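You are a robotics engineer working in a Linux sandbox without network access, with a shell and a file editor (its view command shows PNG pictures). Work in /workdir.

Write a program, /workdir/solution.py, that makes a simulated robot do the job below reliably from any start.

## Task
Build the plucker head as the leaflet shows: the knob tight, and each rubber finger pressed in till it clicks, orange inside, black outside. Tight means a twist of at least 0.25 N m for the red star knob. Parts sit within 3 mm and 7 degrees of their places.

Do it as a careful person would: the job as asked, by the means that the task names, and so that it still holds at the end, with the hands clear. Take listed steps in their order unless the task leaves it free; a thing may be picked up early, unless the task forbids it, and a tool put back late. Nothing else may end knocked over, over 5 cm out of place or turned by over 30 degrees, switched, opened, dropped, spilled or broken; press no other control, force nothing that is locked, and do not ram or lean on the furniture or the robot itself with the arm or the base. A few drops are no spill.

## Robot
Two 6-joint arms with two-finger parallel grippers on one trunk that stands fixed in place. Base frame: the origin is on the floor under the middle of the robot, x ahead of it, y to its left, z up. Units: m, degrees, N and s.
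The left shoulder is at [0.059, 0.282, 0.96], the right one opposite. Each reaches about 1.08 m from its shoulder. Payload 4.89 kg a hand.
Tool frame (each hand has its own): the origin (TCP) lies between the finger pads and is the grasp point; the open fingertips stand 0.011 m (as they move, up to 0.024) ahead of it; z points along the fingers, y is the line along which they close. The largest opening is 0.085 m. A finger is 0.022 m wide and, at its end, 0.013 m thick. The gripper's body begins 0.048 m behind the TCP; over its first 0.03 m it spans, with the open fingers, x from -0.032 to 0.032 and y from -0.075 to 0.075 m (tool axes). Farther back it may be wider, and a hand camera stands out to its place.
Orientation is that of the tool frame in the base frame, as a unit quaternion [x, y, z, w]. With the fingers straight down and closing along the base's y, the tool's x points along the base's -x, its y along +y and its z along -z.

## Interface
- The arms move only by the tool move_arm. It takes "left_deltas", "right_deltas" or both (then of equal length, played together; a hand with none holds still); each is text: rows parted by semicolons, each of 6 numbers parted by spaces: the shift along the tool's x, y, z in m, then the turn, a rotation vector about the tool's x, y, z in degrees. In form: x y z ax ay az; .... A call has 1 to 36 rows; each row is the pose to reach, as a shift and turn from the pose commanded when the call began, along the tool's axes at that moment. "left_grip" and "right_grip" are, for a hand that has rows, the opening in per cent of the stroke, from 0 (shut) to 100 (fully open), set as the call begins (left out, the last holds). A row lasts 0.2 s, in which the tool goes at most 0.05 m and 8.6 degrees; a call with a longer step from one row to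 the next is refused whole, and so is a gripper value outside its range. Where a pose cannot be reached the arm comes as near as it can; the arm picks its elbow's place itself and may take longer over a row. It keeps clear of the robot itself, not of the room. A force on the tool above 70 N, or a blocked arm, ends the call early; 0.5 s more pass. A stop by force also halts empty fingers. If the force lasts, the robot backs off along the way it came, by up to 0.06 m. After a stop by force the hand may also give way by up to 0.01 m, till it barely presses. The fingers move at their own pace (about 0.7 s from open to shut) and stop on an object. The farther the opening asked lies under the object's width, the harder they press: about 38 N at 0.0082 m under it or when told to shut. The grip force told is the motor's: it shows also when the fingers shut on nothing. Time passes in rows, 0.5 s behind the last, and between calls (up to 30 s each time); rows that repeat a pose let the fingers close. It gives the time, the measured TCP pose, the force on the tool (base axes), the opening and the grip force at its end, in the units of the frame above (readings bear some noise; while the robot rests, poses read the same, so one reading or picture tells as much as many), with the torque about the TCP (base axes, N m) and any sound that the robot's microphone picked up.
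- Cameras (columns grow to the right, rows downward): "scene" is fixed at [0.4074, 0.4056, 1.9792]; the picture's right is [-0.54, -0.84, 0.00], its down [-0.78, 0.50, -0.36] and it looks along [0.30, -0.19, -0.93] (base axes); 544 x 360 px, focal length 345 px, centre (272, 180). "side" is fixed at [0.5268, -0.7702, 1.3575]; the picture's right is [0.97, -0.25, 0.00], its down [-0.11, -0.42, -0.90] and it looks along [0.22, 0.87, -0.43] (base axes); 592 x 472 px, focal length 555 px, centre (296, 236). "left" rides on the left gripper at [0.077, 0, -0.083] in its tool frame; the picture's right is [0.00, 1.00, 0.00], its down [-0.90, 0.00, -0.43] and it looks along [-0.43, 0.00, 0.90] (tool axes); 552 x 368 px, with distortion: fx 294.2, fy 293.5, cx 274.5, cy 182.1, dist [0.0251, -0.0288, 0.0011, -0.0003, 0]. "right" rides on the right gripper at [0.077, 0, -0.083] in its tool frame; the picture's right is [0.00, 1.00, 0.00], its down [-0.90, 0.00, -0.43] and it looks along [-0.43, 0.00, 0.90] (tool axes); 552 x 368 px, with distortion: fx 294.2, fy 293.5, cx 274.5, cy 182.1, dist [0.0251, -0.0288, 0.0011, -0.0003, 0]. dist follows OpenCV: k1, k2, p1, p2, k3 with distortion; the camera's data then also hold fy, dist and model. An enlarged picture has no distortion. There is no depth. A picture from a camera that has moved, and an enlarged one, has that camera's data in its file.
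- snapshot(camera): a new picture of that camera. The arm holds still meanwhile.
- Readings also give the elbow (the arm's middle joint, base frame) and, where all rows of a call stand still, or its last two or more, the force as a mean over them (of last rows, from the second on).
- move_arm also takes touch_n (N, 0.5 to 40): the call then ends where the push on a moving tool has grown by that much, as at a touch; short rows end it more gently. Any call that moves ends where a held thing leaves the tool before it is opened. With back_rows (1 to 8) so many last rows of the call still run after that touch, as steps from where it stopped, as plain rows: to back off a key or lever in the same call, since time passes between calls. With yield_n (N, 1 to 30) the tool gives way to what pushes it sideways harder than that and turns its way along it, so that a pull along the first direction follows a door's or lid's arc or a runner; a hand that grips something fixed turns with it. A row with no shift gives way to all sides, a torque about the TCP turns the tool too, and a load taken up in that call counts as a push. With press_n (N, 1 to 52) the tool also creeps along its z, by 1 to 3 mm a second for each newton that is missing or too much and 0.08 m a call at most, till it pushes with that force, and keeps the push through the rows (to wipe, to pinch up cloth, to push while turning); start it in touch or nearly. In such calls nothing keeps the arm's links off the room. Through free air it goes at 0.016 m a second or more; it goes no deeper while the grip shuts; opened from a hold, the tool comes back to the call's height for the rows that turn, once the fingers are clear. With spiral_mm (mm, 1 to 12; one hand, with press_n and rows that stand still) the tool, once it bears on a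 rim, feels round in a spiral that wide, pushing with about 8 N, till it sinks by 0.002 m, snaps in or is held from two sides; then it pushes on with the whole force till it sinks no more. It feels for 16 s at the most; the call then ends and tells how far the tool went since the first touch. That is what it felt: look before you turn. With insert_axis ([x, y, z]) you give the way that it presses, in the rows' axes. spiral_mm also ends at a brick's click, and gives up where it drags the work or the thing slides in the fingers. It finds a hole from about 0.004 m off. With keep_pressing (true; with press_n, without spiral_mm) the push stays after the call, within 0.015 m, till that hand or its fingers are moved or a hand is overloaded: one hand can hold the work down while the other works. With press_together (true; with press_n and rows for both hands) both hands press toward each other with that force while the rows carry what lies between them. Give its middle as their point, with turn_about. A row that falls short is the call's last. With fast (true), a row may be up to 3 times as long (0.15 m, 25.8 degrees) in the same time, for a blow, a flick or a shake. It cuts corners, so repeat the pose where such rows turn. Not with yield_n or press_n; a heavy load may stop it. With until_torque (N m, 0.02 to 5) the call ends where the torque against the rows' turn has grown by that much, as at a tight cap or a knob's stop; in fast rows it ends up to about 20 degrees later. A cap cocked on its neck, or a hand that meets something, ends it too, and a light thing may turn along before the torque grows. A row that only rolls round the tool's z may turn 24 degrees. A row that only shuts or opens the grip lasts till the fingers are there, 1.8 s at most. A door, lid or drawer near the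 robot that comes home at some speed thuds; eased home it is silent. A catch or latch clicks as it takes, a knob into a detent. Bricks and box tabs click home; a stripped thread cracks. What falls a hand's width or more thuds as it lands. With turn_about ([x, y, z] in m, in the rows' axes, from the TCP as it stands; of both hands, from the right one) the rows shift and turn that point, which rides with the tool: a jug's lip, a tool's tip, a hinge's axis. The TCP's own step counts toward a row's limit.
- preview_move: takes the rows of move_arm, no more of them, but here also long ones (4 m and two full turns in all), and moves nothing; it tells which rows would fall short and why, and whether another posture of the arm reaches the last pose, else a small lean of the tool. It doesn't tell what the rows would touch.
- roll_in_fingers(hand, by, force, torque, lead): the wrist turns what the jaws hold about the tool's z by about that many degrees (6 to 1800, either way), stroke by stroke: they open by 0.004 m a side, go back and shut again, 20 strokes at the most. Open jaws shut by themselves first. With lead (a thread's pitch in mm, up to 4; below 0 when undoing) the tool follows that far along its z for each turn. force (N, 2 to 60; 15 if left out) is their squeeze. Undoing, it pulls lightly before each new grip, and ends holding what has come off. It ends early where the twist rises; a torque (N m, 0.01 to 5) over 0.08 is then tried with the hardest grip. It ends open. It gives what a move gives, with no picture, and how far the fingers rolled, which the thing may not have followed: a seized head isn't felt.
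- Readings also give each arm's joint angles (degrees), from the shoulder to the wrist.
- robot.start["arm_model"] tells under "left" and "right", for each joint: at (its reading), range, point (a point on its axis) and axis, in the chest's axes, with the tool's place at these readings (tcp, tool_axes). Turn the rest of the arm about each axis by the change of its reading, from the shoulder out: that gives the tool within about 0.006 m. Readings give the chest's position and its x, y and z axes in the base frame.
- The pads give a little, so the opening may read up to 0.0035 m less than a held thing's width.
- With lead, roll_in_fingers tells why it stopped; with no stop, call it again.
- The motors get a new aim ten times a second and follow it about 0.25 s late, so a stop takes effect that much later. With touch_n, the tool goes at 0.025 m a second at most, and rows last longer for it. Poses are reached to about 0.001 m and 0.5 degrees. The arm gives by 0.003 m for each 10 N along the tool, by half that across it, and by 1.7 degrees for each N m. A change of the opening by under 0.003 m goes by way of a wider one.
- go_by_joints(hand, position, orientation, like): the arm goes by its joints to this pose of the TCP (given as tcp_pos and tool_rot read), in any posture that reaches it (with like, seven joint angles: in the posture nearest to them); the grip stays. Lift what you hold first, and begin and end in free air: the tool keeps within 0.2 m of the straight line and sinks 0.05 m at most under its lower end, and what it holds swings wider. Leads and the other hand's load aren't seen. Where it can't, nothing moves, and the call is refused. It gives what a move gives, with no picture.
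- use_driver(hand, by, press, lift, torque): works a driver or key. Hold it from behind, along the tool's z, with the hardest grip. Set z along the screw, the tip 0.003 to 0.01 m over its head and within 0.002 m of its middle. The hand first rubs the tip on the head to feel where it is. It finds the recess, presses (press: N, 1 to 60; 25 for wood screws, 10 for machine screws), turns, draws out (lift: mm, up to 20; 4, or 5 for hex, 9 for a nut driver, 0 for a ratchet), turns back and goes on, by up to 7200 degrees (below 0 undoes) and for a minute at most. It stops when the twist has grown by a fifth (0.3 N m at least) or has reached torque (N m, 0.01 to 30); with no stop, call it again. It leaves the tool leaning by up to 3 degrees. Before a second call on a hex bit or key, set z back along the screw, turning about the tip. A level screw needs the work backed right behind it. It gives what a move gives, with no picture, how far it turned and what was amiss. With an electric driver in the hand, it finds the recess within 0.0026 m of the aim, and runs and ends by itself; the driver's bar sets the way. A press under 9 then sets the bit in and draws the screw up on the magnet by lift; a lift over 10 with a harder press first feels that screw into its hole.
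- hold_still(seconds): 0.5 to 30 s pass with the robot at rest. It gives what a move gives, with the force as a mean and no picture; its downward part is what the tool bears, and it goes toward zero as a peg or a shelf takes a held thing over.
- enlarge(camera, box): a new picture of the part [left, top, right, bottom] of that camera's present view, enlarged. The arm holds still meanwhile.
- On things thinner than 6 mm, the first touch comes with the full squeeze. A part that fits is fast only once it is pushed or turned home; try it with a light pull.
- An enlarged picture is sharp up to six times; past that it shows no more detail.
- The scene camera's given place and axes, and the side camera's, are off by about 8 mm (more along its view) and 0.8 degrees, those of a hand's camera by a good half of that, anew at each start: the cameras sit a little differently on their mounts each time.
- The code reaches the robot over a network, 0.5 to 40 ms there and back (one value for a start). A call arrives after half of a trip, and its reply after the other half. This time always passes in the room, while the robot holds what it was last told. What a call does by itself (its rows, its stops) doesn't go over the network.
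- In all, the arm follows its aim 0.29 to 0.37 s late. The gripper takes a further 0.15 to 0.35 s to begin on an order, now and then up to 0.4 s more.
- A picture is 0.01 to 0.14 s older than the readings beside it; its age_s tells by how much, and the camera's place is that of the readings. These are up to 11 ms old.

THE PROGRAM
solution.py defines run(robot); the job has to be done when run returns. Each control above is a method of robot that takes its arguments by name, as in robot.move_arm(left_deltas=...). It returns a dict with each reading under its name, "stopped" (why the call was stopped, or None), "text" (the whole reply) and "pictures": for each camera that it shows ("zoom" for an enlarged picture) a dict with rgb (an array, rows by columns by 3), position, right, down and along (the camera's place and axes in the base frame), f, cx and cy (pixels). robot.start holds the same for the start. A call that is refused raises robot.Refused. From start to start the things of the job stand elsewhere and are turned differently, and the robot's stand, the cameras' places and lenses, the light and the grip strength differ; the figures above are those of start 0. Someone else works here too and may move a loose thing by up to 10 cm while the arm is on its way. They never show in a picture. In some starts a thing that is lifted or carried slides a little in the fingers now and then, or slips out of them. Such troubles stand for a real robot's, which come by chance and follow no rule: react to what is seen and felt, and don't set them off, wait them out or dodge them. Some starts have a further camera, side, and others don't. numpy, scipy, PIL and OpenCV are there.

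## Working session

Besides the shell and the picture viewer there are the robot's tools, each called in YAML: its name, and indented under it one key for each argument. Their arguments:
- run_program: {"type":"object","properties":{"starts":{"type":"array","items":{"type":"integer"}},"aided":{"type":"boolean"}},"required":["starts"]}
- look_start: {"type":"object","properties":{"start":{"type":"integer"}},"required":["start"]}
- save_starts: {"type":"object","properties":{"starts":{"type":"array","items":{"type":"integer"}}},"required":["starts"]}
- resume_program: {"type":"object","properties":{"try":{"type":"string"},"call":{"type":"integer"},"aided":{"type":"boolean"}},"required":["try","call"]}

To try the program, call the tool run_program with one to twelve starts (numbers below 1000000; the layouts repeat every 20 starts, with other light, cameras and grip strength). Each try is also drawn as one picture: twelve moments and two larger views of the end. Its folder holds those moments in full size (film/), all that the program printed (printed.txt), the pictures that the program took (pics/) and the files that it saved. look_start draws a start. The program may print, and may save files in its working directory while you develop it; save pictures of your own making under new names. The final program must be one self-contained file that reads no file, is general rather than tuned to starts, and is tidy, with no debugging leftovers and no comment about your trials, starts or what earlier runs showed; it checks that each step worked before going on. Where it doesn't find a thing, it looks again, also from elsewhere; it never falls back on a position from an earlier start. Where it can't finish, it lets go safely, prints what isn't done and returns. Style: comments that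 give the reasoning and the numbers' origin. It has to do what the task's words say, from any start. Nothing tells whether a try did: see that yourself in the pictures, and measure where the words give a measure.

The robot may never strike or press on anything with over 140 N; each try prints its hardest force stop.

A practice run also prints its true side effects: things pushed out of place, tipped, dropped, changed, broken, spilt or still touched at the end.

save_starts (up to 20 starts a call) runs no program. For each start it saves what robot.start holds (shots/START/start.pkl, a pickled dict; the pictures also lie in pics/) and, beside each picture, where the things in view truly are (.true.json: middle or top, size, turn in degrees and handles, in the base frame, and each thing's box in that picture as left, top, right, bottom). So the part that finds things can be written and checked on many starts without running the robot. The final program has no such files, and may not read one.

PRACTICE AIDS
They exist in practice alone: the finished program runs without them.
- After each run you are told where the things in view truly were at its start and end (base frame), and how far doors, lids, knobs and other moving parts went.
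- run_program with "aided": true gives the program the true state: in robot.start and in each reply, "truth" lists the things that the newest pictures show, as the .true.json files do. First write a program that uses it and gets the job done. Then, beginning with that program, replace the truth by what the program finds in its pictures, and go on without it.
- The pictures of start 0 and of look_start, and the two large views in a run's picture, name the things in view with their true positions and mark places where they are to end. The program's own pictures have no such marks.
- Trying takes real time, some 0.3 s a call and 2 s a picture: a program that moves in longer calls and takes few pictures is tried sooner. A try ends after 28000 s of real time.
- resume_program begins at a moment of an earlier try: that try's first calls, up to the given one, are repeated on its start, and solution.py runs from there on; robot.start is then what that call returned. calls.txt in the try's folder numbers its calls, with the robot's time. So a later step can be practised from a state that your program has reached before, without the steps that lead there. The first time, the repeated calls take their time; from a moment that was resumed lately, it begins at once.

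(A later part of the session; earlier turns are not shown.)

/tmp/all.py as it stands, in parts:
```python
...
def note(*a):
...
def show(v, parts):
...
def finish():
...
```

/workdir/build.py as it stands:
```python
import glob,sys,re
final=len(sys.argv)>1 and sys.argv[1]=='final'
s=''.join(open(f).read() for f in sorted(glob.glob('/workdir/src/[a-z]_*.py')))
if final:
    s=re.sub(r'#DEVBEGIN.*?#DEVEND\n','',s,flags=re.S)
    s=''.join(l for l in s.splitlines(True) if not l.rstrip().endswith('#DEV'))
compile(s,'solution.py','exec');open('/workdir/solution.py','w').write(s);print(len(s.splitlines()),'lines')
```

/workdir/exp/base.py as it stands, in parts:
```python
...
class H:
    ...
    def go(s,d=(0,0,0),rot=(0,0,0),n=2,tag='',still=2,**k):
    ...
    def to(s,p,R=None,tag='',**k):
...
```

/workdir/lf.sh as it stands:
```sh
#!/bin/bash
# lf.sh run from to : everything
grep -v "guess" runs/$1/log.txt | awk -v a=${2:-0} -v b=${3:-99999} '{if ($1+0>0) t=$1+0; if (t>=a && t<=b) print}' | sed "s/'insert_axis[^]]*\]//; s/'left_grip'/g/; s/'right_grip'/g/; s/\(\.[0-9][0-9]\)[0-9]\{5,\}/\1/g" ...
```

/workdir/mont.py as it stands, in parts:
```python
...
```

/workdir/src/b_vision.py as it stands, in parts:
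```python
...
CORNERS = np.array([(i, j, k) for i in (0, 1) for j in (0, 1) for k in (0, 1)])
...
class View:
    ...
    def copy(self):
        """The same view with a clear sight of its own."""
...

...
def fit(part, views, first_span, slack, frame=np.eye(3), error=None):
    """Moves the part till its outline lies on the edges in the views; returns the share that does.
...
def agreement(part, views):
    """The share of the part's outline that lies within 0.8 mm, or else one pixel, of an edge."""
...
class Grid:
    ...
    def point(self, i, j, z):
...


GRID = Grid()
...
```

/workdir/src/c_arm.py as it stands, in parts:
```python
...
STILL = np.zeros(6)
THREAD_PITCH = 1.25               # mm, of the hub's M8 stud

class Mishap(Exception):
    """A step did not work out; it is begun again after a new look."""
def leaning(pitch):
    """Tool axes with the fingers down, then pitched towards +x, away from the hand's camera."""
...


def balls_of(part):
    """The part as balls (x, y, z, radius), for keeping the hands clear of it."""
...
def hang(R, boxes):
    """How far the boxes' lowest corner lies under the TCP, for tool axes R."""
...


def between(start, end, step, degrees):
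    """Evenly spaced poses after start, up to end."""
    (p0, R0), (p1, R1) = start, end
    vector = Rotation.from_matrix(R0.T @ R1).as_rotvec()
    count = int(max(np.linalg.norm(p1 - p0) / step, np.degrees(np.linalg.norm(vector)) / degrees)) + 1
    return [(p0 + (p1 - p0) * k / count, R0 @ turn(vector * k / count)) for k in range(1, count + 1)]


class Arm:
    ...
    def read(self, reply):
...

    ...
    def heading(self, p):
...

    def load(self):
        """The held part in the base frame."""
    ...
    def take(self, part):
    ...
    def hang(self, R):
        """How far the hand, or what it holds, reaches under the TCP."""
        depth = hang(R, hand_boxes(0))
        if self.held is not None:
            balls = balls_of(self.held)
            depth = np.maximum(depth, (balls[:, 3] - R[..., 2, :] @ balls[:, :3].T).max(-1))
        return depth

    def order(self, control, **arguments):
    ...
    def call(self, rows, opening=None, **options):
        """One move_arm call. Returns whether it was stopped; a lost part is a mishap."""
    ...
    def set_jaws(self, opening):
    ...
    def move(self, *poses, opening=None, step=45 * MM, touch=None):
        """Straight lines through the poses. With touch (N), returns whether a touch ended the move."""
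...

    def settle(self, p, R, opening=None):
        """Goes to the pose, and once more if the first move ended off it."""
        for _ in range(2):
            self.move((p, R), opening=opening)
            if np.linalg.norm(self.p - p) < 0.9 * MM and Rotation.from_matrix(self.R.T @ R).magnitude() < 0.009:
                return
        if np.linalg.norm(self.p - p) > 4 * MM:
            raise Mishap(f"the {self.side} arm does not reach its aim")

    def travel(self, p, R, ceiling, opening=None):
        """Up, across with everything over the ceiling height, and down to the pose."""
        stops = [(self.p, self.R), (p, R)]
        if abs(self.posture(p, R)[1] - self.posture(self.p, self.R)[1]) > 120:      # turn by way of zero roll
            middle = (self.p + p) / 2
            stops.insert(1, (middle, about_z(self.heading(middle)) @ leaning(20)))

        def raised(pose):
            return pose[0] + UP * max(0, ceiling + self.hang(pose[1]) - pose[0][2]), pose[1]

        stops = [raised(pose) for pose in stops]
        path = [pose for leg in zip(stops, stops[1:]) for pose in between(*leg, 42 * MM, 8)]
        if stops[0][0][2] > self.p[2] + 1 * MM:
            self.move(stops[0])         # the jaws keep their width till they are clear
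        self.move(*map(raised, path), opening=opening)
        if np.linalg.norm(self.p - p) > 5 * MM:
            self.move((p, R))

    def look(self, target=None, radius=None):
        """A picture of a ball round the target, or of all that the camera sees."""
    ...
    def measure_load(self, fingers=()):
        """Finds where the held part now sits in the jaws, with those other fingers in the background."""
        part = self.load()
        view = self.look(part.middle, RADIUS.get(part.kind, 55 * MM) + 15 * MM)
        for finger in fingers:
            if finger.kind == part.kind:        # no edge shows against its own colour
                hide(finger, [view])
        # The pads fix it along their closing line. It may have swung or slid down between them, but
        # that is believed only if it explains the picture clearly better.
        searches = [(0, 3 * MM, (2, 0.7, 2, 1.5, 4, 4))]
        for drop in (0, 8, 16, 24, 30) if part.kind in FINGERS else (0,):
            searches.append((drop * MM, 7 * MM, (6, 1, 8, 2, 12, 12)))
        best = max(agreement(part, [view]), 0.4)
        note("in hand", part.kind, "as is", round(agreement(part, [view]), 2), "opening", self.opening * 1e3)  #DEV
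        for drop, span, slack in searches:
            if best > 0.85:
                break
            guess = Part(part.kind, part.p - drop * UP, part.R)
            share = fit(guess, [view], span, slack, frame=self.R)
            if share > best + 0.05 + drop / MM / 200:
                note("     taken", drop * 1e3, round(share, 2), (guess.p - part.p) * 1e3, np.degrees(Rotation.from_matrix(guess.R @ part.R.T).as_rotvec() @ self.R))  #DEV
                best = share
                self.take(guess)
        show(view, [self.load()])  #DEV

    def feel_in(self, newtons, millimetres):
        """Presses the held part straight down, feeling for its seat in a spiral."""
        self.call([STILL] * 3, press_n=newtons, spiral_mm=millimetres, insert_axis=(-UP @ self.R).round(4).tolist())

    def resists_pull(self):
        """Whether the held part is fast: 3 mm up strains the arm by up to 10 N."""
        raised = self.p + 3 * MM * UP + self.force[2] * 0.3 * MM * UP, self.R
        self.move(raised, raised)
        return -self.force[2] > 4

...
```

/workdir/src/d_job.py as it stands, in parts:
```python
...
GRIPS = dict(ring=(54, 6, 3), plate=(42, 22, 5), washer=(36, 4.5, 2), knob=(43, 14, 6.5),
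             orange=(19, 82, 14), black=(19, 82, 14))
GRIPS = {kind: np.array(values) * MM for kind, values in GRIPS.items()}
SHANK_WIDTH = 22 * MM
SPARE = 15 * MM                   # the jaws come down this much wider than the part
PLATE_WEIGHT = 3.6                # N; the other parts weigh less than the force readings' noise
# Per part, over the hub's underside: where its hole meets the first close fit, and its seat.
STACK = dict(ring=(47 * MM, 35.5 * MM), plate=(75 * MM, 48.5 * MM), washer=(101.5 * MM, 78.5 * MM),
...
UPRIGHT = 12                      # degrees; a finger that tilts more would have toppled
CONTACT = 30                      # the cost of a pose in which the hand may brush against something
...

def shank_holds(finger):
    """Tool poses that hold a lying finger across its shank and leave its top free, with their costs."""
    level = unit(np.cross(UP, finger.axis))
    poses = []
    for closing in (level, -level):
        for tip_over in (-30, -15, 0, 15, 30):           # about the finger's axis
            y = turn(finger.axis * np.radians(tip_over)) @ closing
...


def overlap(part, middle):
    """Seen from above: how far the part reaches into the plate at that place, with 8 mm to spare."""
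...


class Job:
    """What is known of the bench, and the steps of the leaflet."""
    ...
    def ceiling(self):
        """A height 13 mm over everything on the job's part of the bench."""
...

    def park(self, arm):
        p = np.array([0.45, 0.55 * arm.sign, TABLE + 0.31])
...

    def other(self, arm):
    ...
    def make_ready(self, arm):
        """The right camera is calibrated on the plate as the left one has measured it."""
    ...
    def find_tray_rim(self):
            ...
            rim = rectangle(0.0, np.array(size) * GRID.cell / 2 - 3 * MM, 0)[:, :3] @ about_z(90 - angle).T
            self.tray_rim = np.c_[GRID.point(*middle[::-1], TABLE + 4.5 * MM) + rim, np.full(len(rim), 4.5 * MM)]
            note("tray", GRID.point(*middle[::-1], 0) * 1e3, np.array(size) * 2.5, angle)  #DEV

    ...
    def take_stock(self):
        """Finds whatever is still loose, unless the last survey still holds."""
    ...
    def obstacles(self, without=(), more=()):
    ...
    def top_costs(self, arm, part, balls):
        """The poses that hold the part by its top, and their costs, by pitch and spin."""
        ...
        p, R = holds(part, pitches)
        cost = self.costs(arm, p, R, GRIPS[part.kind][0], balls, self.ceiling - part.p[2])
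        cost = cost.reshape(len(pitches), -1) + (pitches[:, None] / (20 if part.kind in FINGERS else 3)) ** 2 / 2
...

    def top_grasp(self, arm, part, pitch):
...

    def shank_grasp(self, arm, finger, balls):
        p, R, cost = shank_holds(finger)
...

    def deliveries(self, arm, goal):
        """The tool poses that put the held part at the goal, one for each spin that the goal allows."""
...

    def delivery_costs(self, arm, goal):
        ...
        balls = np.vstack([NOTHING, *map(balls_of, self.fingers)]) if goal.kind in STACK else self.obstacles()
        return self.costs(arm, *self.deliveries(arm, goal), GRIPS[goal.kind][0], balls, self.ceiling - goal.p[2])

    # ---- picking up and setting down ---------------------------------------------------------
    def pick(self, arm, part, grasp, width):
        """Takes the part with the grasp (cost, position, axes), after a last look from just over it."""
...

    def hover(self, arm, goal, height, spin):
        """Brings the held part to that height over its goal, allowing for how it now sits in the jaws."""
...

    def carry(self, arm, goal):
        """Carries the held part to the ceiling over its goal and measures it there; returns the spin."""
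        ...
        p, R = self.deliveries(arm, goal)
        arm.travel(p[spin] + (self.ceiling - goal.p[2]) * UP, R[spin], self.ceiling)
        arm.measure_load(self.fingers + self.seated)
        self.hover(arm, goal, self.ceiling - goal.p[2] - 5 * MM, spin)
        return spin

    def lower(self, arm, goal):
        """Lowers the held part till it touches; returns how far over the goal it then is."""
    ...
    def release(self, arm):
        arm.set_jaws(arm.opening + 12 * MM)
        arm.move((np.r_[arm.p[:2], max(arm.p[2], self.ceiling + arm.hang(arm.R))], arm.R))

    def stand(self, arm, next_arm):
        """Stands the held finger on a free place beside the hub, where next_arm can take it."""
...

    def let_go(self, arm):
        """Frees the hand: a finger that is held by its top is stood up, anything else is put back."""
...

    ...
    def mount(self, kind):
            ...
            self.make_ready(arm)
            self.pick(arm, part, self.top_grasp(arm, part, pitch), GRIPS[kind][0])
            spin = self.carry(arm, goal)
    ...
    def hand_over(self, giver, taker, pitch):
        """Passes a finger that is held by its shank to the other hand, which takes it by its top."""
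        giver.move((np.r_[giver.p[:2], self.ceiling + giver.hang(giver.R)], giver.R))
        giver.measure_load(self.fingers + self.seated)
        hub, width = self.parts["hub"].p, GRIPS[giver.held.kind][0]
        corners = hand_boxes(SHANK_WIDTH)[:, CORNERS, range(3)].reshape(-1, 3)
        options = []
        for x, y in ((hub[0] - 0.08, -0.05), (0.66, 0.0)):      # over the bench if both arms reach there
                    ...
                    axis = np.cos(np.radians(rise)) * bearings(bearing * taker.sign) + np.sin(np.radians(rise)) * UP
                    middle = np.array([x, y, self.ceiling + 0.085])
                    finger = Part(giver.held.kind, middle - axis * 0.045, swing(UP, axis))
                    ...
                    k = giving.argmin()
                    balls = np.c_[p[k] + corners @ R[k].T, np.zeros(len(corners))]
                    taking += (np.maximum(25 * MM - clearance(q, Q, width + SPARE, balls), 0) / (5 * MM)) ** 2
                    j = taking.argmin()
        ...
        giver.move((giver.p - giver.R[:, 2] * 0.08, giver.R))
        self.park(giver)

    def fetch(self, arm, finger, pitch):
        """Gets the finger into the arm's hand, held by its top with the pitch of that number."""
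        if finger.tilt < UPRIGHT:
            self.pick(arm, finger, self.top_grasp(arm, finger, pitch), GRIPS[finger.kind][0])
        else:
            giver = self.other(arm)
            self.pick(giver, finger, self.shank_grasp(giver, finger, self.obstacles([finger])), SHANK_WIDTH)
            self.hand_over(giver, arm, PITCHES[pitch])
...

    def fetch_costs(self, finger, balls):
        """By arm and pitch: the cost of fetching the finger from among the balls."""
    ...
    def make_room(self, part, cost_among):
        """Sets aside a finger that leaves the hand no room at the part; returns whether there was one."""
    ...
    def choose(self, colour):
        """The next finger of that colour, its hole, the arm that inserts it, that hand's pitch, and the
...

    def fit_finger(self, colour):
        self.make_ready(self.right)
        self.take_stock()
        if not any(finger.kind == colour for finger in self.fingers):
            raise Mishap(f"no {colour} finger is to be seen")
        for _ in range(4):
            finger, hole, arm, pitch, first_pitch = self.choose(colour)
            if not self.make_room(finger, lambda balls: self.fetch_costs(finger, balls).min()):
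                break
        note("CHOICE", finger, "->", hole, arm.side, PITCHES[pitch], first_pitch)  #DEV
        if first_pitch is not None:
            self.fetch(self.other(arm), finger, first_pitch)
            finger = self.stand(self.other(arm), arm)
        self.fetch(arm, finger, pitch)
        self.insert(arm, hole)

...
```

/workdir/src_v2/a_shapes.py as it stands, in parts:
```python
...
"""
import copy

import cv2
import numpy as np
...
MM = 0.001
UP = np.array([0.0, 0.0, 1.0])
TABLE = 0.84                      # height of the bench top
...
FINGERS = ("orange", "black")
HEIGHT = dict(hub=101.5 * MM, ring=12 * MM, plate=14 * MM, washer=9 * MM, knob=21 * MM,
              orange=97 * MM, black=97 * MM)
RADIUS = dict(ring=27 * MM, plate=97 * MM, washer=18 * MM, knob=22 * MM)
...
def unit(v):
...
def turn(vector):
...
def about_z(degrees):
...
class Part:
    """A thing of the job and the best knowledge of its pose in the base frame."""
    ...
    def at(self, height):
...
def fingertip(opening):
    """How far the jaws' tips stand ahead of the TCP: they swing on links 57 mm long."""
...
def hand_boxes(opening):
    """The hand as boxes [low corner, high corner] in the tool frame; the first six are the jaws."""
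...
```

```bash
cd /workdir && python3 - <<'E'
def sub(path, old, new, count=1):
    s=open(path).read()
    assert s.count(old)==1, (s.count(old),old)
    open(path,'w').write(s.replace(old,new))
def cut(path,start,end,new):
    s=open(path).read();a=s.index(start);b=s.index(end,a)
    open(path,'w').write(s[:a]+new+s[b:])
B='src/b_vision.py';C='src/c_arm.py';D='src/d_job.py'
cut(C,'        # The pads fix it along','    def feel_in(','''        # The pads fix it along their closing line. It may have swung or slid down between them; the
        # farther that is, the more clearly it has to explain the picture better.
        searches = [(0, 3 * MM, (2, 0.7, 2, 1.5, 4, 4))]
        for drop in (0, 8, 16, 24, 32) if part.kind in FINGERS else (0,):
            searches.append((drop * MM, 7 * MM, (6, 1, 8, 2, 12, 12)))
        best = max(agreement(part, [view]), 0.4)
        note("in hand", part.kind, "as is", round(agreement(part, [view]), 2), "opening", self.opening * 1e3)  #DEV
        for drop, span, slack in searches:
            if best > 0.8:
                break
            guess = Part(part.kind, part.p - drop * UP, part.R)
            share = fit(guess, [view], span, slack, frame=self.R)
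            merit = share - 0.03 - 0.003 * np.linalg.norm(guess.p - part.p) / MM
            if merit > best:
                note("     taken", drop * 1e3, round(share, 2), (guess.p - part.p) * 1e3, np.degrees(Rotation.from_matrix(guess.R @ part.R.T).as_rotvec() @ self.R))  #DEV
                best = merit
                self.take(guess)
        show(view, [self.load()])  #DEV

''')
sub(C,'''        """How far the hand, or what it holds, reaches under the TCP."""
        depth = hang(R, hand_boxes(0))
        if self.held is not None:
            balls = balls_of(self.held)
            depth = np.maximum(depth, (balls[:, 3] - R[..., 2, :] @ balls[:, :3].T).max(-1))
        return depth
''','''        """How far the hand, or what it holds, reaches or may slide under the TCP."""
        depth = hang(R, hand_boxes(0))
        if self.held is not None:
            balls = balls_of(self.held)
            depth = np.maximum(depth, (balls[:, 3] - R[..., 2, :] @ balls[:, :3].T).max(-1) + sag(self.held))
        return depth
''')
sub(C,'''def between(start''','''def sag(part):
    """Extra room under a carried part: a finger can slide 30 mm before it leaves the pads."""
    return 20 * MM if part.kind in FINGERS else 0


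def hand_balls(p, R, opening):
    """The hand at that pose as points on its boxes, for keeping the other hand clear of it."""
    boxes = hand_boxes(opening)
    lattice = np.indices((3, 3, 3)).reshape(3, -1).T / 2
    points = (boxes[:, :1] + lattice * np.diff(boxes, axis=1)).reshape(-1, 3)
    return np.c_[p + points @ R.T, np.zeros(len(points))]


def between(start''')
sub(C,'''    def resists_pull(self):''','''    def press(self, newtons):
        """Presses down, and goes on doing so till this hand is moved."""
        self.call([STILL] * 12, press_n=newtons, keep_pressing=True, insert_axis=(-UP @ self.R).round(4).tolist())

    def resists_pull(self):''')
sub(C,'''    def settle(self, p, R, opening=None):''','''    def rise(self, ceiling):
        """Straight up, till hand and load are over the ceiling height."""
        if self.p[2] < ceiling + self.hang(self.R) - 1 * MM:
            self.move((np.r_[self.p[:2], ceiling + self.hang(self.R)], self.R))

    def settle(self, p, R, opening=None):''')
sub(C,'''        stops = [(self.p, self.R), (p, R)]
''','''        self.rise(ceiling)              # the jaws keep their width till they are clear
        stops = [(self.p, self.R), (p, R)]
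''')
sub(C,'''        if stops[0][0][2] > self.p[2] + 1 * MM:
            self.move(stops[0])         # the jaws keep their width till they are clear
''','')

# ---------------- job
cut(D,'def shank_holds(finger):','def overlap(','''def side_holds(finger, heights, degrees):
    """Tool poses that hold a lying finger from above at those heights (mm), slanting by up to so many
    degrees, with their costs."""
    level = unit(np.cross(UP, finger.axis))
    poses = []
    for closing, tip_over, lean, height in itertools.product(
            (level, -level), range(-30, 31, 15), range(-degrees, degrees + 1, 10), heights):
        y = turn(finger.axis * np.radians(tip_over)) @ closing      # tipped about the finger's axis
        square = unit(np.cross(y, finger.axis))
        z = turn(y * np.radians(lean)) @ square * -np.sign(square[2])       # leaning along it
        R = np.array([np.cross(y, z), y, z]).T
        p = finger.at(height * MM) - z * (fingertip(SHANK_WIDTH) - 8 * MM)
        # Backed off as far as the open jaws need to clear the bench.
        short = max(0, TABLE + 2 * MM + hang(R, hand_boxes(SHANK_WIDTH + SPARE)[:2]) - p[2]) / max(-z[2], 0.1)
        cost = (tip_over / 10) ** 2 + (lean / 20) ** 2 + abs(height - 34) / 14
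        poses.append((p - z * short, R, cost if short < (4 + abs(lean) / 10) * MM else np.inf))
    return tuple(np.array(column) for column in zip(*poses))


''')
sub('src/a_shapes.py','import copy\n','import copy\nimport itertools\n')
cut(D,'    def shank_grasp(self','    def deliveries(','''    def side_grasp(self, arm, finger, balls, heights=(34, 41), degrees=30):
        """The best hold on a lying finger; by default on its shank, which leaves its top free."""
        p, R, cost = side_holds(finger, heights, degrees)
        cost = cost + self.costs(arm, p, R, SHANK_WIDTH, balls, self.headroom(finger))
        return cost.min(), p[cost.argmin()], R[cost.argmin()]

''')
s=open(D).read()
s=s.replace('self.shank_grasp(','self.side_grasp(')
s=s.replace('balls, self.ceiling - part.p[2])','balls, self.headroom(part))').replace('balls, self.ceiling - goal.p[2])','balls, self.headroom(goal))')
open(D,'w').write(s)
sub(D,'''    def park(self, arm):''','''    def headroom(self, part):
        """How far over that place the part is carried."""
        return self.ceiling + sag(part) - part.p[2]

    def park(self, arm):''')
sub(D,'''            self.tray_rim = np.c_[GRID.point(*middle[::-1], TABLE + 4.5 * MM) + rim, np.full(len(rim), 4.5 * MM)]
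''','''            self.tray_rim = np.c_[GRID.point(*middle[::-1], TABLE + 4.5 * MM) + rim, np.full(len(rim), 4.5 * MM)]
''')
cut(D,'    def pick(self, arm','    def hover(','''    def pick(self, arm, part, grasp):
        """Takes the part with the grasp (cost, position, axes), after a last look from just over it."""
        cost, p, R = grasp
        if not np.isfinite(cost):
            raise Mishap(f"the {part.kind} part is out of reach")
        self.park(self.other(arm))
        standing = part.kind in FINGERS and part.tilt < UPRIGHT
        lying = part.kind in FINGERS and not standing
        width = SHANK_WIDTH if lying else GRIPS[part.kind][0]
        above = max(part.at(HEIGHT[part.kind])[2], part.middle[2] + 0.03) + 12 * MM
        arm.travel(np.r_[p[:2], above + hang(R, hand_boxes(width + SPARE)[:2])], R, self.ceiling, width + SPARE)
        view, before = arm.look(part.middle, RADIUS.get(part.kind, 45 * MM) + 15 * MM), part.copy()
        share = fit(part, [view], 5 * MM, (4, 4, 1, 0.5, 0.5, 0.5) if standing else (3, 3, 1, 2, 2, 3))
        note("last look", arm.side, part, round(share, 2), (part.middle - before.middle) * 1e3, "cost", round(cost, 1))  #DEV
        show(view, [part])  #DEV
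        if share < 0.5:
            raise Mishap(f"the {part.kind} part is not where it was seen")
        spin = part.R @ before.R.T
        p, R = part.p + spin @ (p - before.p), spin @ R
        self.misses.append((p, R))      # till the grasp has proved itself
        arm.settle(np.r_[p[:2], arm.p[2]], R)
        if arm.move((p, R), step=8 * MM, touch=6) and arm.p[2] > p[2] + 3.5 * MM:
            raise Mishap(f"the jaws met something beside the {part.kind} part")
        arm.set_jaws(0)
        # The pads give by up to 3.5 mm. A lying finger is 16 to 26.5 mm wide, as the place may be.
        if not (-9 if lying else -4) * MM < arm.opening - width < (5.5 if lying else 1.5) * MM:
            raise Mishap(f"the jaws did not close on the {part.kind} part alone")
        arm.take(part)
        arm.held.p[1] -= arm.held.at(-arm.held.p @ arm.held.axis)[1]        # the jaws have centred it
        arm.taken_at = arm.p, arm.R
        self.parts.pop(part.kind, None)
        self.fingers = [finger for finger in self.fingers if finger is not part]
        self.lift(arm, part)
        self.misses.pop()

    def lift(self, arm, part):
        """Lifts the part that the jaws have just closed on, and it alone, to the ceiling."""
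        p, R = arm.taken_at
        # 18 mm up frees a finger from the rack. Half a tray weighs over 3 N, and shows at once.
        lifted = p + (18 if part.kind in FINGERS else 6) * MM * UP
        arm.move((lifted, R), (lifted, R), step=10 * MM)
        note("lifted", arm.force)  #DEV
        if arm.bears_more():
            arm.move((p, R), step=10 * MM)
            if part.kind in FINGERS or not self.pull_off_tray(arm):
                arm.held = None
                raise Mishap(f"something came up with the {part.kind} part")
        if "plate" in self.mounted and part.p[2] < self.parts["plate"].p[2] - 0.02:
            middle = self.parts["plate"].p
            under = overlap(part, middle)
            if under > 0:               # out from under the plate's rim first
                arm.move((lifted + unit((part.middle - middle) * [1, 1, 0]) * under, R), step=10 * MM)
        arm.rise(self.ceiling)
        arm.measure_load(self.fingers + self.seated)

    def pull_off_tray(self, arm):
        """Pulls up a part that is jammed on the tray's rim, while the other hand holds the tray down
        as near to it as there is room. Returns whether it came free."""
        helper, part = self.other(arm), arm.load()
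        if not len(self.tray_rim) or np.linalg.norm(self.tray_rim[:, :3] - part.p, axis=1).min() > 0.04:
            return False
        middle = self.tray_rim[:, :3].mean(0)
        spots = [middle + (part.p - middle) * [share, share, 0] + [0, aside * helper.sign, 0]
                 for share in (0, 0.2, 0.4) for aside in (0, 0.03, 0.06)]
        axes = [about_z(helper.heading(middle) + bearing) @ leaning(pitch) @ about_z(roll)
                for bearing in (-30, 0, 30, 60) for pitch in (10, 25, 40) for roll in range(0, 360, 45)]
        spots, R = (np.array(column) for column in zip(*itertools.product(spots, axes)))
        p = spots + (hang(R, hand_boxes(0)[:2]) + 3 * MM)[:, None] * UP
        hand = hand_balls(arm.p, arm.R, arm.opening) + [0, 0, 0, 25 * MM]
        cost = self.costs(helper, p, R, -SPARE, np.vstack([self.obstacles(), hand]), self.ceiling - TABLE)
        cost += 100 * np.linalg.norm(spots - part.p, axis=1)
        note("hold tray", cost.min(), spots[cost.argmin()], R[cost.argmin()][:, 2])  #DEV
        if cost.min() > 2 * CONTACT:
            return False
        p, R = p[cost.argmin()], R[cost.argmin()]
        # It comes in level along its own heading, which keeps it off the other hand's wrist.
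        above = np.r_[p[:2], self.ceiling + helper.hang(R)]
        helper.travel(above + 0.12 * unit((helper.base - p) * [1, 1, 0]), R, self.ceiling, 0)
        helper.move((above, R), (p + 0.02 * UP, R))
        helper.move((p - 6 * MM * UP, R), step=4 * MM, touch=4)
        helper.press(45)
        try:
            for _ in range(8):
                raised = arm.p + 4 * MM * UP - np.minimum(arm.force[2], 0) * 0 * UP, arm.R
                arm.move(raised, raised)
                if not arm.bears_more() or arm.p[2] > arm.taken_at[0][2] + 12 * MM:
                    break
            free = not arm.bears_more()
            if not free:
                arm.move(arm.taken_at, step=4 * MM)
        finally:
            helper.move((above, R), (above + 0.12 * unit((helper.base - p) * [1, 1, 0]), R))
            self.park(helper)
        return free

''')
sub(C,'''    def press(self, newtons):''','''    def bears_more(self):
        """Whether more than the held part hangs on the hand."""
        return -self.force[2] > PLATE_WEIGHT * (self.held.kind == "plate") + 2.2

    def press(self, newtons):''')
sub(D,'''PLATE_WEIGHT = 3.6                # N; the other parts weigh less than the force readings' noise
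''','')
sub(C,'''THREAD_PITCH = 1.25''','''PLATE_WEIGHT = 3.6                # N; the other parts weigh less than the force readings' noise
THREAD_PITCH = 1.25''')
sub(D,'''        arm.travel(p[spin] + (self.ceiling - goal.p[2]) * UP, R[spin], self.ceiling)
        arm.measure_load(self.fingers + self.seated)
        self.hover(arm, goal, self.ceiling - goal.p[2] - 5 * MM, spin)
''','''        arm.travel(p[spin] + self.headroom(goal) * UP, R[spin], self.ceiling)
        arm.measure_load(self.fingers + self.seated)
        self.hover(arm, goal, self.ceiling - goal.p[2] - 5 * MM, spin)
''')
sub(D,'''        arm.move((np.r_[arm.p[:2], max(arm.p[2], self.ceiling + arm.hang(arm.R))], arm.R))
''','''        arm.rise(self.ceiling)
''')
sub(D,'self.top_grasp(arm, part, pitch), GRIPS[kind][0])','self.top_grasp(arm, part, pitch))')
sub(D,'self.top_grasp(arm, finger, pitch), GRIPS[finger.kind][0])','self.top_grasp(arm, finger, pitch))')
sub(D,'self.obstacles([finger])), SHANK_WIDTH)','self.obstacles([finger])))')
sub(D,'''        giver.move((np.r_[giver.p[:2], self.ceiling + giver.hang(giver.R)], giver.R))
        giver.measure_load(self.fingers + self.seated)
''','')
sub(D,'''        corners = hand_boxes(SHANK_WIDTH)[:, CORNERS, range(3)].reshape(-1, 3)
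''','')
sub(D,'''                    balls = np.c_[p[k] + corners @ R[k].T, np.zeros(len(corners))]
''','''                    balls = hand_balls(p[k], R[k], SHANK_WIDTH)
''')
sub(D,'middle = np.array([x, y, self.ceiling + 0.085])','middle = np.array([x, y, self.ceiling + 0.09])')
sub(D,'''        self.park(giver)

''','''        self.park(giver)
        taker.measure_load(self.fingers + self.seated)

''')
cut(D,'    def stand(self, arm','    def let_go(','''    def free_places(self, room):
        """Points on the bench beside the hub with that much room round them."""
        hub, balls = self.parts["hub"].p, self.obstacles()
        # From the bench's front edge to the leaflet, and from the rack's end into the tray.
        places = [np.array([x, hub[1] + y, TABLE])
                  for x in np.arange(0.635 + room, 0.88 - room, 0.03) for y in np.arange(-0.06, 0.4, 0.03)]
        return [place for place in places if np.linalg.norm(place - hub) > 0.115 + room
                and np.min(np.linalg.norm((balls[:, :3] - place)[:, :2], axis=1) - balls[:, 3]) > room]

    def stand(self, arm, next_arm):
        """Stands the held finger on a free place, where next_arm can take it."""
        hub, balls = self.parts["hub"].p, self.obstacles()
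        spots = [Part(arm.held.kind, place) for place in self.free_places(25 * MM)]
        costs = [self.delivery_costs(arm, spot).min() + self.top_costs(next_arm, spot, balls)[2].min()
                 + 10 * np.linalg.norm(spot.p - hub) for spot in spots]
        for k in np.argsort(costs)[:4]:
            self.hover(arm, spots[k], 15 * MM, self.carry(arm, spots[k]))
            if self.lower(arm, spots[k]) < 8 * MM:      # the tray's floor is 4 mm thick
                finger = Part(arm.held.kind, arm.load().p)
                self.release(arm)
                self.fingers.append(finger)
                return finger
        raise Mishap("there is no free place for the finger")

    def lay_out(self, finger):
        """Takes a lying finger out of a tight place, by whatever can be gripped, and lays it in the open."""
        balls = self.obstacles([finger])
        grasps = {arm: self.side_grasp(arm, finger, balls, range(6, 91, 7), 60) for arm in self.arms}
        arm = min(self.arms, key=lambda arm: grasps[arm][0])
        note("LAY OUT", finger, arm.side, grasps[arm][0], grasps[arm][2][:, 2])  #DEV
        self.make_ready(arm)
        self.pick(arm, finger, grasps[arm])
        p, R = arm.taken_at
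        places = np.array(self.free_places(55 * MM)).reshape(-1, 3)
        lowest = (balls_of(finger) @ [0, 0, 1, -1]).min()
        goals = p + places - np.r_[finger.middle[:2], lowest + 3 * MM]
        cost = self.costs(arm, goals, np.tile(R, (len(goals), 1, 1)), SHANK_WIDTH, balls, self.ceiling - TABLE)
        if np.isfinite(cost).any():
            arm.taken_at = goals[cost.argmin()], R
        self.let_go(arm)
        self.views = []

''')
cut(D,'    def fit_finger(self','        note("CHOICE"','''    def fit_finger(self, colour):
        self.make_ready(self.right)
        for _ in range(4):
            self.take_stock()
            if not any(finger.kind == colour for finger in self.fingers):
                raise Mishap(f"no {colour} finger is to be seen")
            finger, hole, arm, pitch, first_pitch = self.choose(colour)
            if self.make_room(finger, lambda balls: self.fetch_costs(finger, balls).min()):
                continue
            if finger.tilt < UPRIGHT or self.fetch_costs(finger, self.obstacles([finger])).min() < CONTACT:
                break
            self.lay_out(finger)
        else:
            raise Mishap(f"there is no room at the {colour} finger")
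''')
E
python3 build.py; python3 -m pyflakes solution.py
```

```text
1540 lines
python3.13: No module named pyflakes
```

```bash
cd /workdir && python3 - <<'E'
s=open('src/d_job.py').read()
s=s.replace("raised = arm.p + 4 * MM * UP - np.minimum(arm.force[2], 0) * 0 * UP, arm.R","raised = arm.p + 3 * MM * UP, arm.R")
s=s.replace("                arm.move(arm.taken_at, step=4 * MM)\n","                arm.settle(*arm.taken_at)\n")
open('src/d_job.py','w').write(s)
E
python3 build.py; cat >> solution.py <<'E'


def run(robot):
    job = Job(robot)
    try:
        for kind in ("ring","plate","washer"):
            job.mount(kind)
        job.pick(job.left, job.parts["knob"], job.top_grasp(job.left, job.parts["knob"], 0))
    except Mishap as m:
        print(m)
    finally:
        finish()
E
```

```text
1540 lines
```

run_program:
  starts: [19]
  aided: true

```text
start 19: the program ran to its end; ended at 180 s after 122 calls; force stops 0; side effects: none; picture: runs/024_start19/film.png
truly, at the start (base frame, m): plucker hub middle [0.747, 0.02, 0.891], turned -90.0 degrees; blue seal ring middle [0.704, 0.521, 0.846], turned -148.0 degrees; white finger plate middle [0.832, 0.325, 0.859], turned -70.0 degrees; brass washer middle [0.648, 0.341, 0.849], turned -150.0 degrees; red star knob middle [0.63, 0.193, 0.853], turned 70.0 degrees; black rubber finger middle [0.751, -0.118, 0.888], turned 155.0 degrees; black rubber finger middle [0.624, -0.231, 0.888], turned 53.0 degrees; black rubber finger middle [0.625, -0.334, 0.888], turned -1.0 degrees; black rubber finger middle [0.67, -0.09, 0.888], turned 101.0 degrees; black rubber finger middle [0.825, -0.36, 0.894], turned 139.0 degrees; black rubber finger middle [0.816, -0.092, 0.888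], turned 99.0 degrees; black rubber finger middle [0.857, 0.013, 0.888], turned 93.0 degrees; black rubber finger middle [0.824, -0.3, 0.894], turned -90.0 degrees; orange rubber finger middle [0.642, -0.158, 0.888], turned -80.0 degrees; orange rubber finger middle [0.634, -0.035, 0.888], turned 104.0 degrees; orange rubber finger middle [0.845, -0.476, 0.888], turned -43.0 degrees
truly, at the end (base frame, m): plucker hub middle [0.747, 0.02, 0.891], turned -90.0 degrees; blue seal ring middle [0.748, 0.02, 0.882], turned 169.0 degrees; white finger plate middle [0.748, 0.02, 0.904], turned -90.0 degrees; brass washer middle [0.648, 0.342, 0.85], turned -150.0 degrees; red star knob middle [0.631, 0.194, 0.853], turned 73.0 degrees; black rubber finger middle [0.751, -0.118, 0.888], turned 155.0 degrees; black rubber finger middle [0.624, -0.231, 0.888], turned 53.0 degrees; black rubber finger middle [0.625, -0.334, 0.888], turned -1.0 degrees; black rubber finger middle [0.67, -0.09, 0.888], turned 101.0 degrees; black rubber finger middle [0.825, -0.36, 0.894], turned 139.0 degrees; black rubber finger middle [0.816, -0.092, 0.888], turned 99.0 degrees; black rubber finger middle [0.66, 0.14, 0.889], turned 91.0 degrees; black rubber finger middle [0.824, -0.3, 0.894], turned -90.0 degrees; orange rubber finger middle [0.642, -0.158, 0.888], turned -80.0 degrees; orange rubber finger middle [0.634, -0.035, 0.888], turned 104.0 degrees; orange rubber finger middle [0.845, -0.476, 0.888], turned -43.0 degrees
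the washer part left the left hand
```

```bash
cd /workdir && ./lf.sh 024_start19 135 260 220
```

```text
 136.8    . l n=3 {'press_n': 10, 'spiral_mm': 3, } p=[747.   19.7 928.8] F=[1.6 0.2 3.1] T=[0.01, -0.02, -0.03] o=41.1 stopped in row 3 (left hand): it sank and bears again, or is held from two sides; the commanded pose
 136.8 fed plate [748.1  20.3 888.3] tilt 0.2 yaw 0.7 [ 0.52 -0.26 -0.6 ]
 138.1    . l n=1 {g: 62.47} p=[746.9  19.7 928.8] F=[-0.  -0.  -0.4] T=[-0.05, 0.02, 0.0] o=52.9  
 139.3    . l n=3  p=[746.1  18.3 987.2] F=[ 0.8  0.  -0.3] T=[-0.01, -0.03, -0.03] o=52.9  
 140.8    . l n=4 {g: 99.99} p=[ 679.5   27.2 1012.8] F=[-0.5  0.  -0.1] T=[0.02, 0.01, -0.01] o=84.9  
 142.9    . l n=7 {g: 99.99} p=[ 737.7   30.1 1028.5] F=[-0.4 -0.8  0.5] T=[-0.04, -0.02, 0.04] o=84.9  
 142.9 [0.97]
 142.9 inspect plate [748.2  20.1 888.6] tilt 0.1 yaw -0.3 0.97
 146.8    . l n=15 {g: 60.0} p=[650.2 341.2 990.1] F=[ 1.   0.3 -0.6] T=[-0.03, -0.02, 0.0] o=50.7  
 148.1    . l n=3  p=[648.9 343.  911.9] F=[-0.8 -0.3 -1.1] T=[-0.03, 0.0, 0.02] o=50.7  
 148.1 last look left washer [648.7 342.  845.2] tilt 1.2 yaw -0.2 0.80 [-0.18  0.24  0.1 ] cost 0.90
 149.2    . l n=2  p=[647.8 340.2 912.2] F=[-0.6 -0.1 -0.3] T=[0.0, 0.01, -0.02] o=50.7  
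 150.3    . l n=2  p=[647.5 341.6 911.2] F=[0.1 0.4 0.7] T=[0.0, 0.0, 0.0] o=50.7  
 152.8    . l n=7 {'touch_n': 6} p=[647.5 341.4 871.1] F=[ 0.2 -0.4  0. ] T=[-0.02, -0.03, -0.01] o=50.7  
 154.2    . l n=1 {g: 0.0} p=[647.6 341.4 871.2] F=[ 0.2 -0.1 -0. ] T=[0.01, -0.01, -0.01] o=35.8  
 155.5    . l n=3  p=[647.2 341.5 875.4] F=[-0.1  0.2 -3.3] T=[0.08, 0.15, 0.06] o=35.8  
 155.5 lifted [-0.13  0.23 -3.34]
 156.5    . l n=2  p=[648.2 341.8 871.5] F=[-0.1 -0.3 -2.8] T=[0.03, 0.02, -0.07] o=35.8  
 156.5 hold tray 15.65 [0.76 0.27 0.84] [ 0.16  0.62 -0.77]
 161.3    . r n=20 {g: 0.0} p=[677.8 185.6 990.7] F=[0.4 0.7 0.2] T=[0.0, 0.0, 0.0] o=0.0  
 163.3    . r n=7  p=[764.5 268.  898.8] F=[-0.4  0.8 -0.6] T=[0.01, 0.01, -0.02] o=0.0  
 165.8    . r n=9 {'touch_n': 4} p=[765.9 267.6 870.9] F=[0.5 0.2 1. ] T=[-0.03, 0.01, 0.0] o=0.0  
 168.8    . r n=12 {'press_n': 45, 'keep_pressing': True, } p=[765.2 266.9 870. ] F=[-5.3 -2.  35.4] T=[0.11, 0.04, -0.07] o=0.0  
 170.1    . l n=3  p=[647.8 341.2 872.7] F=[  6.5   0.8 -10. ] T=[0.05, -0.08, 0.05] o=35.8  
 171.4    . l n=3  p=[646.5 341.9 879.6] F=[ 0.9 -0.7 -2.4] T=[0.01, 0.04, -0.01] o=0.3 stopped in row 3 (left hand): the held thing left the tool; the commanded pose is now the measured one ['stopped in row 3 (left hand
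 173.5    . r n=7  p=[682.6 187.  968.8] F=[ 0.9  0.  -0.5] T=[0.04, 0.02, 0.01] o=0.0  
 174.5    . r n=2  p=[682.5 188.  991.1] F=[ 0.1  0.  -0.3] T=[-0.02, 0.0, 0.01] o=0.0  
 179.2    . r n=20  p=[ 443.4 -545.7 1146. ] F=[ 0.2 -0.4 -1.3] T=[0.04, 0.04, -0.02] o=0.0  
 180.2    . r n=2  p=[ 451.1 -550.8 1149. ] F=[-0.9 -0.6 -0.6] T=[0.02, -0.01, 0.06] o=0.0  
```

View /workdir/runs/024_start19/film.png

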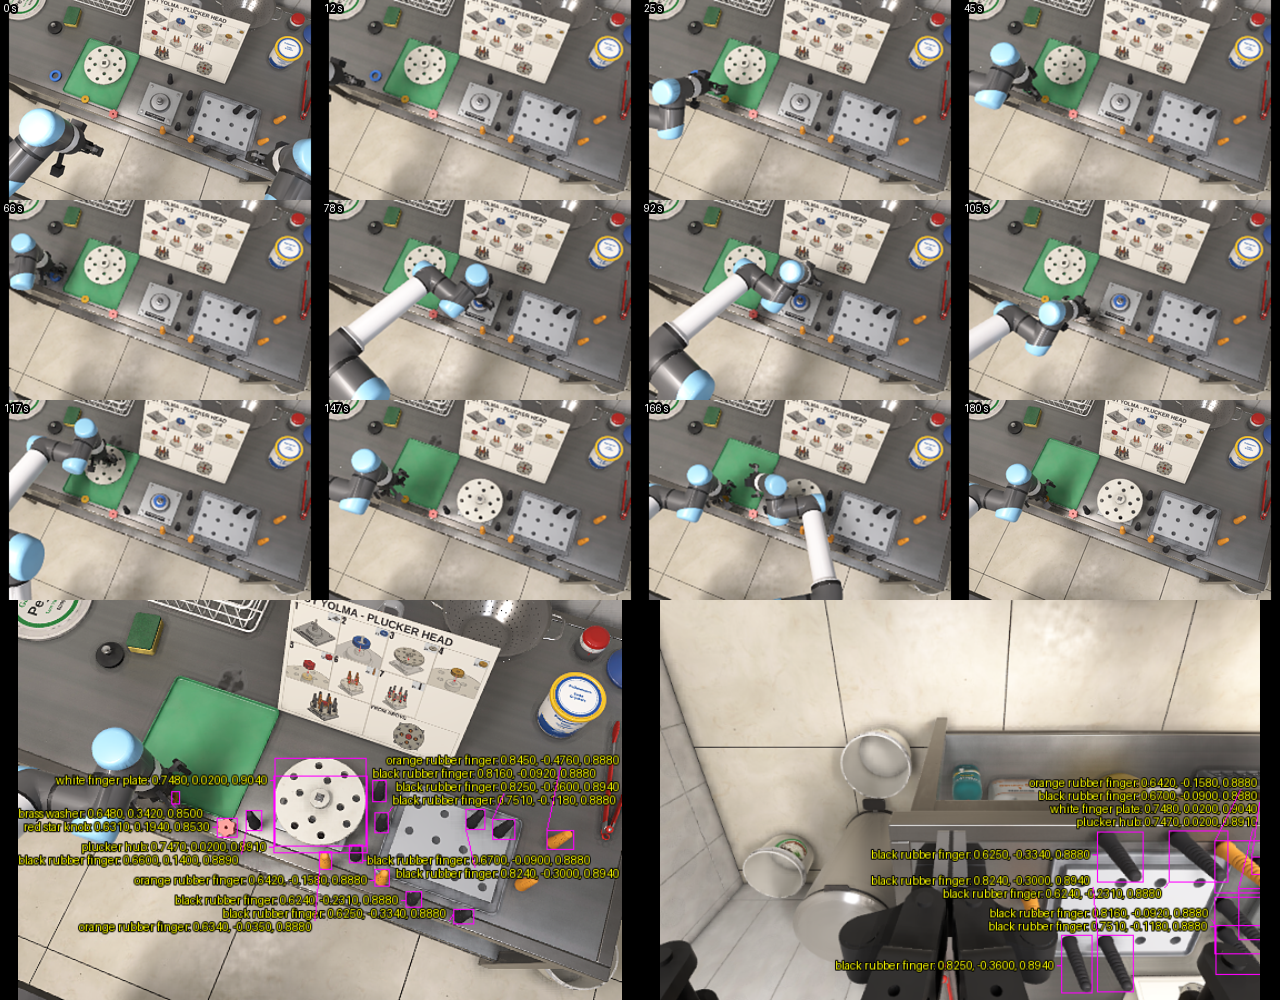

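```bash
cd /workdir && grep -n -E " (168\.8) s" runs/024_start19/calls.txt; cat exp/base.py > solution.py; cat >> solution.py <<'E'
def run(robot):
    h=H(robot);r=H(robot,'right');R=h.R.copy();print(R)
    h.go(tag='open',still=4,left_grip=60)
    h.to((647.8,341.4,872),R)
    h.go((0,0,-9),n=6,touch_n=3,tag='down')
    h.go((0,0,3),tag='up')
    h.go(tag='shut',still=6,left_grip=0)
    r.go(tag='press',still=8,press_n=50,keep_pressing=True,insert_axis=(np.array([0,0,-1.])@r.R).tolist())
    for k in range(16):
        h.go((0,0,1),tag='up1')
        if h.rep['left_opening']<0.02: break
    robot.snapshot(camera='left')
E
```

```text
116:116 168.8 s move_arm
```

resume_program:
  try: "024_start19"
  call: 116
  aided: true

```text
start 19: the program ran to its end; ended at 195 s after 18 calls; force stops 0; side effects: plucker left is still touched; picture: runs/025_start19/film.png
truly, at the start (base frame, m): plucker hub middle [0.747, 0.02, 0.891], turned -90.0 degrees; blue seal ring middle [0.704, 0.521, 0.846], turned -148.0 degrees; white finger plate middle [0.832, 0.325, 0.859], turned -70.0 degrees; brass washer middle [0.648, 0.341, 0.849], turned -150.0 degrees; red star knob middle [0.63, 0.193, 0.853], turned 70.0 degrees; black rubber finger middle [0.751, -0.118, 0.888], turned 155.0 degrees; black rubber finger middle [0.624, -0.231, 0.888], turned 53.0 degrees; black rubber finger middle [0.625, -0.334, 0.888], turned -1.0 degrees; black rubber finger middle [0.67, -0.09, 0.888], turned 101.0 degrees; black rubber finger middle [0.825, -0.36, 0.894], turned 139.0 degrees; black rubber finger middle [0.816, -0.092, 0.888], turned 99.0 degrees; black rubber finger middle [0.857, 0.013, 0.888], turned 93.0 degrees; black rubber finger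 middle [0.824, -0.3, 0.894], turned -90.0 degrees; orange rubber finger middle [0.642, -0.158, 0.888], turned -80.0 degrees; orange rubber finger middle [0.634, -0.035, 0.888], turned 104.0 degrees; orange rubber finger middle [0.845, -0.476, 0.888], turned -43.0 degrees
truly, at the end (base frame, m): plucker hub middle [0.747, 0.02, 0.891], turned -90.0 degrees; blue seal ring middle [0.748, 0.02, 0.882], turned 168.0 degrees; white finger plate middle [0.747, 0.02, 0.904], turned -91.0 degrees; brass washer middle [0.652, 0.339, 0.85], turned -150.0 degrees; red star knob middle [0.632, 0.193, 0.853], turned 70.0 degrees; black rubber finger middle [0.751, -0.118, 0.888], turned 155.0 degrees; black rubber finger middle [0.624, -0.231, 0.888], turned 53.0 degrees; black rubber finger middle [0.625, -0.334, 0.888], turned -1.0 degrees; black rubber finger middle [0.67, -0.09, 0.888], turned 101.0 degrees; black rubber finger middle [0.825, -0.36, 0.894], turned 139.0 degrees; black rubber finger middle [0.816, -0.092, 0.888], turned 99.0 degrees; black rubber finger middle [0.658, 0.141, 0.889], turned 91.0 degrees; black rubber finger middle [0.824, -0.3, 0.894], turned -90.0 degrees; orange rubber finger middle [0.642, -0.158, 0.888], turned -80.0 degrees; orange rubber finger middle [0.634, -0.035, 0.888], turned 104.0 degrees; orange rubber finger middle [0.845, -0.476, 0.888], turned -43.0 degrees
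 [653.6 342.5 872.5] F [ 2.9   0.92 -6.05] T [0.04, -0.06, -0.02] o 0.036 
 [765.3 266.9 870.1] F [-5.77 -2.63 35.18] T [0.11, 0.06, 0.04] o 0.0 
[[-0.51 -0.86  0.04]
 [-0.86  0.51  0.02]
 [-0.03 -0.02 -1.  ]]
open [654.5 342.9 871.8] F [-0.16  0.07 -0.19] T [-0.03, -0.01, -0.02] o 0.0515 
 [647.2 342.1 875.3] F [ 0.1 -0.4 -0.1] T [-0.01, 0.02, 0.02] o 0.0515 
 [647.4 341.  871.1] F [-0.9 -0.3 -0.6] T [-0.01, -0.01, 0.01] o 0.0515 
down [647.4 340.9 864.1] F [-0.85  0.43  2.82] T [-0.03, 0.0, -0.01] o 0.0515 ["stopped in row 8 (left hand): the force on the tool changed by as much as was asked; the commanded pose now lies on the row's line, as far along as the tool got"]
up [647.6 341.  866.7] F [0.08 0.21 0.29] T [0.03, -0.03, -0.01] o 0.0515 
shut [651.  338.9 867.9] F [ 8.86 -5.56  0.99] T [-0.08, -0.06, -0.02] o 0.0361 
press [765.2 266.8 869.9] F [-7.55 -2.98 49.52] T [0.13, 0.05, 0.0] o 0.0 
up1 [651.  339.  867.9] F [10.71 -5.71 -1.72] T [-0.1, -0.14, -0.01] o 0.0361 
up1 [651.  339.  867.9] F [13.56 -4.91 -5.  ] T [-0.08, -0.18, -0.01] o 0.0361 
up1 [651.  338.9 868. ] F [13.35 -2.26 -6.95] T [-0.01, -0.19, 0.0] o 0.0361 
up1 [651. 339. 868.] F [12.48 -5.76 -8.41] T [-0.06, -0.14, 0.05] o 0.0361 
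up1 [651.  339.  868.2] F [ 12.97  -5.99 -10.47] T [-0.04, -0.13, 0.0] o 0.0361 
up1 [650.9 338.9 868.9] F [15.26 -5.51 -9.82] T [-0.04, -0.2, 0.03] o 0.0361 
up1 [650.7 338.7 870.3] F [ 15.22  -5.36 -10.17] T [-0.08, -0.17, -0.01] o 0.0361 
up1 [650.7 338.7 871.7] F [ 12.17  -6.24 -10.57] T [-0.07, -0.17, 0.0] o 0.0361 
up1 [650.5 338.6 872.9] F [ 12.01  -5.95 -10.65] T [-0.07, -0.15, -0.02] o 0.0361 
up1 [647.2 340.7 878.5] F [ 4.72 -2.55 -3.05] T [0.06, 0.0, -0.02] o 0.0 ['stopped in row 4 (left hand): the held thing left the tool; the commanded pose is now the measured one']
```

```bash
cd /workdir && ls runs/023_start59/pics runs/025_start19/pics | tail -30; python3 mont.py pics/a.png 2 1.5 $(ls runs/023_start59/pics/*left.png | tail -1) $(ls runs/025_start19/pics/*left.png | tail -1) $(ls runs/022_start59/pics/*left.png | tail -1) $(ls runs/021_start59/pics/*left.png | tail -1)
```

```text
runs/023_start59/pics:
213_scene.json
213_scene.png
222_left.json
222_left.png

runs/025_start19/pics:
160_left.json
160_left.png
```

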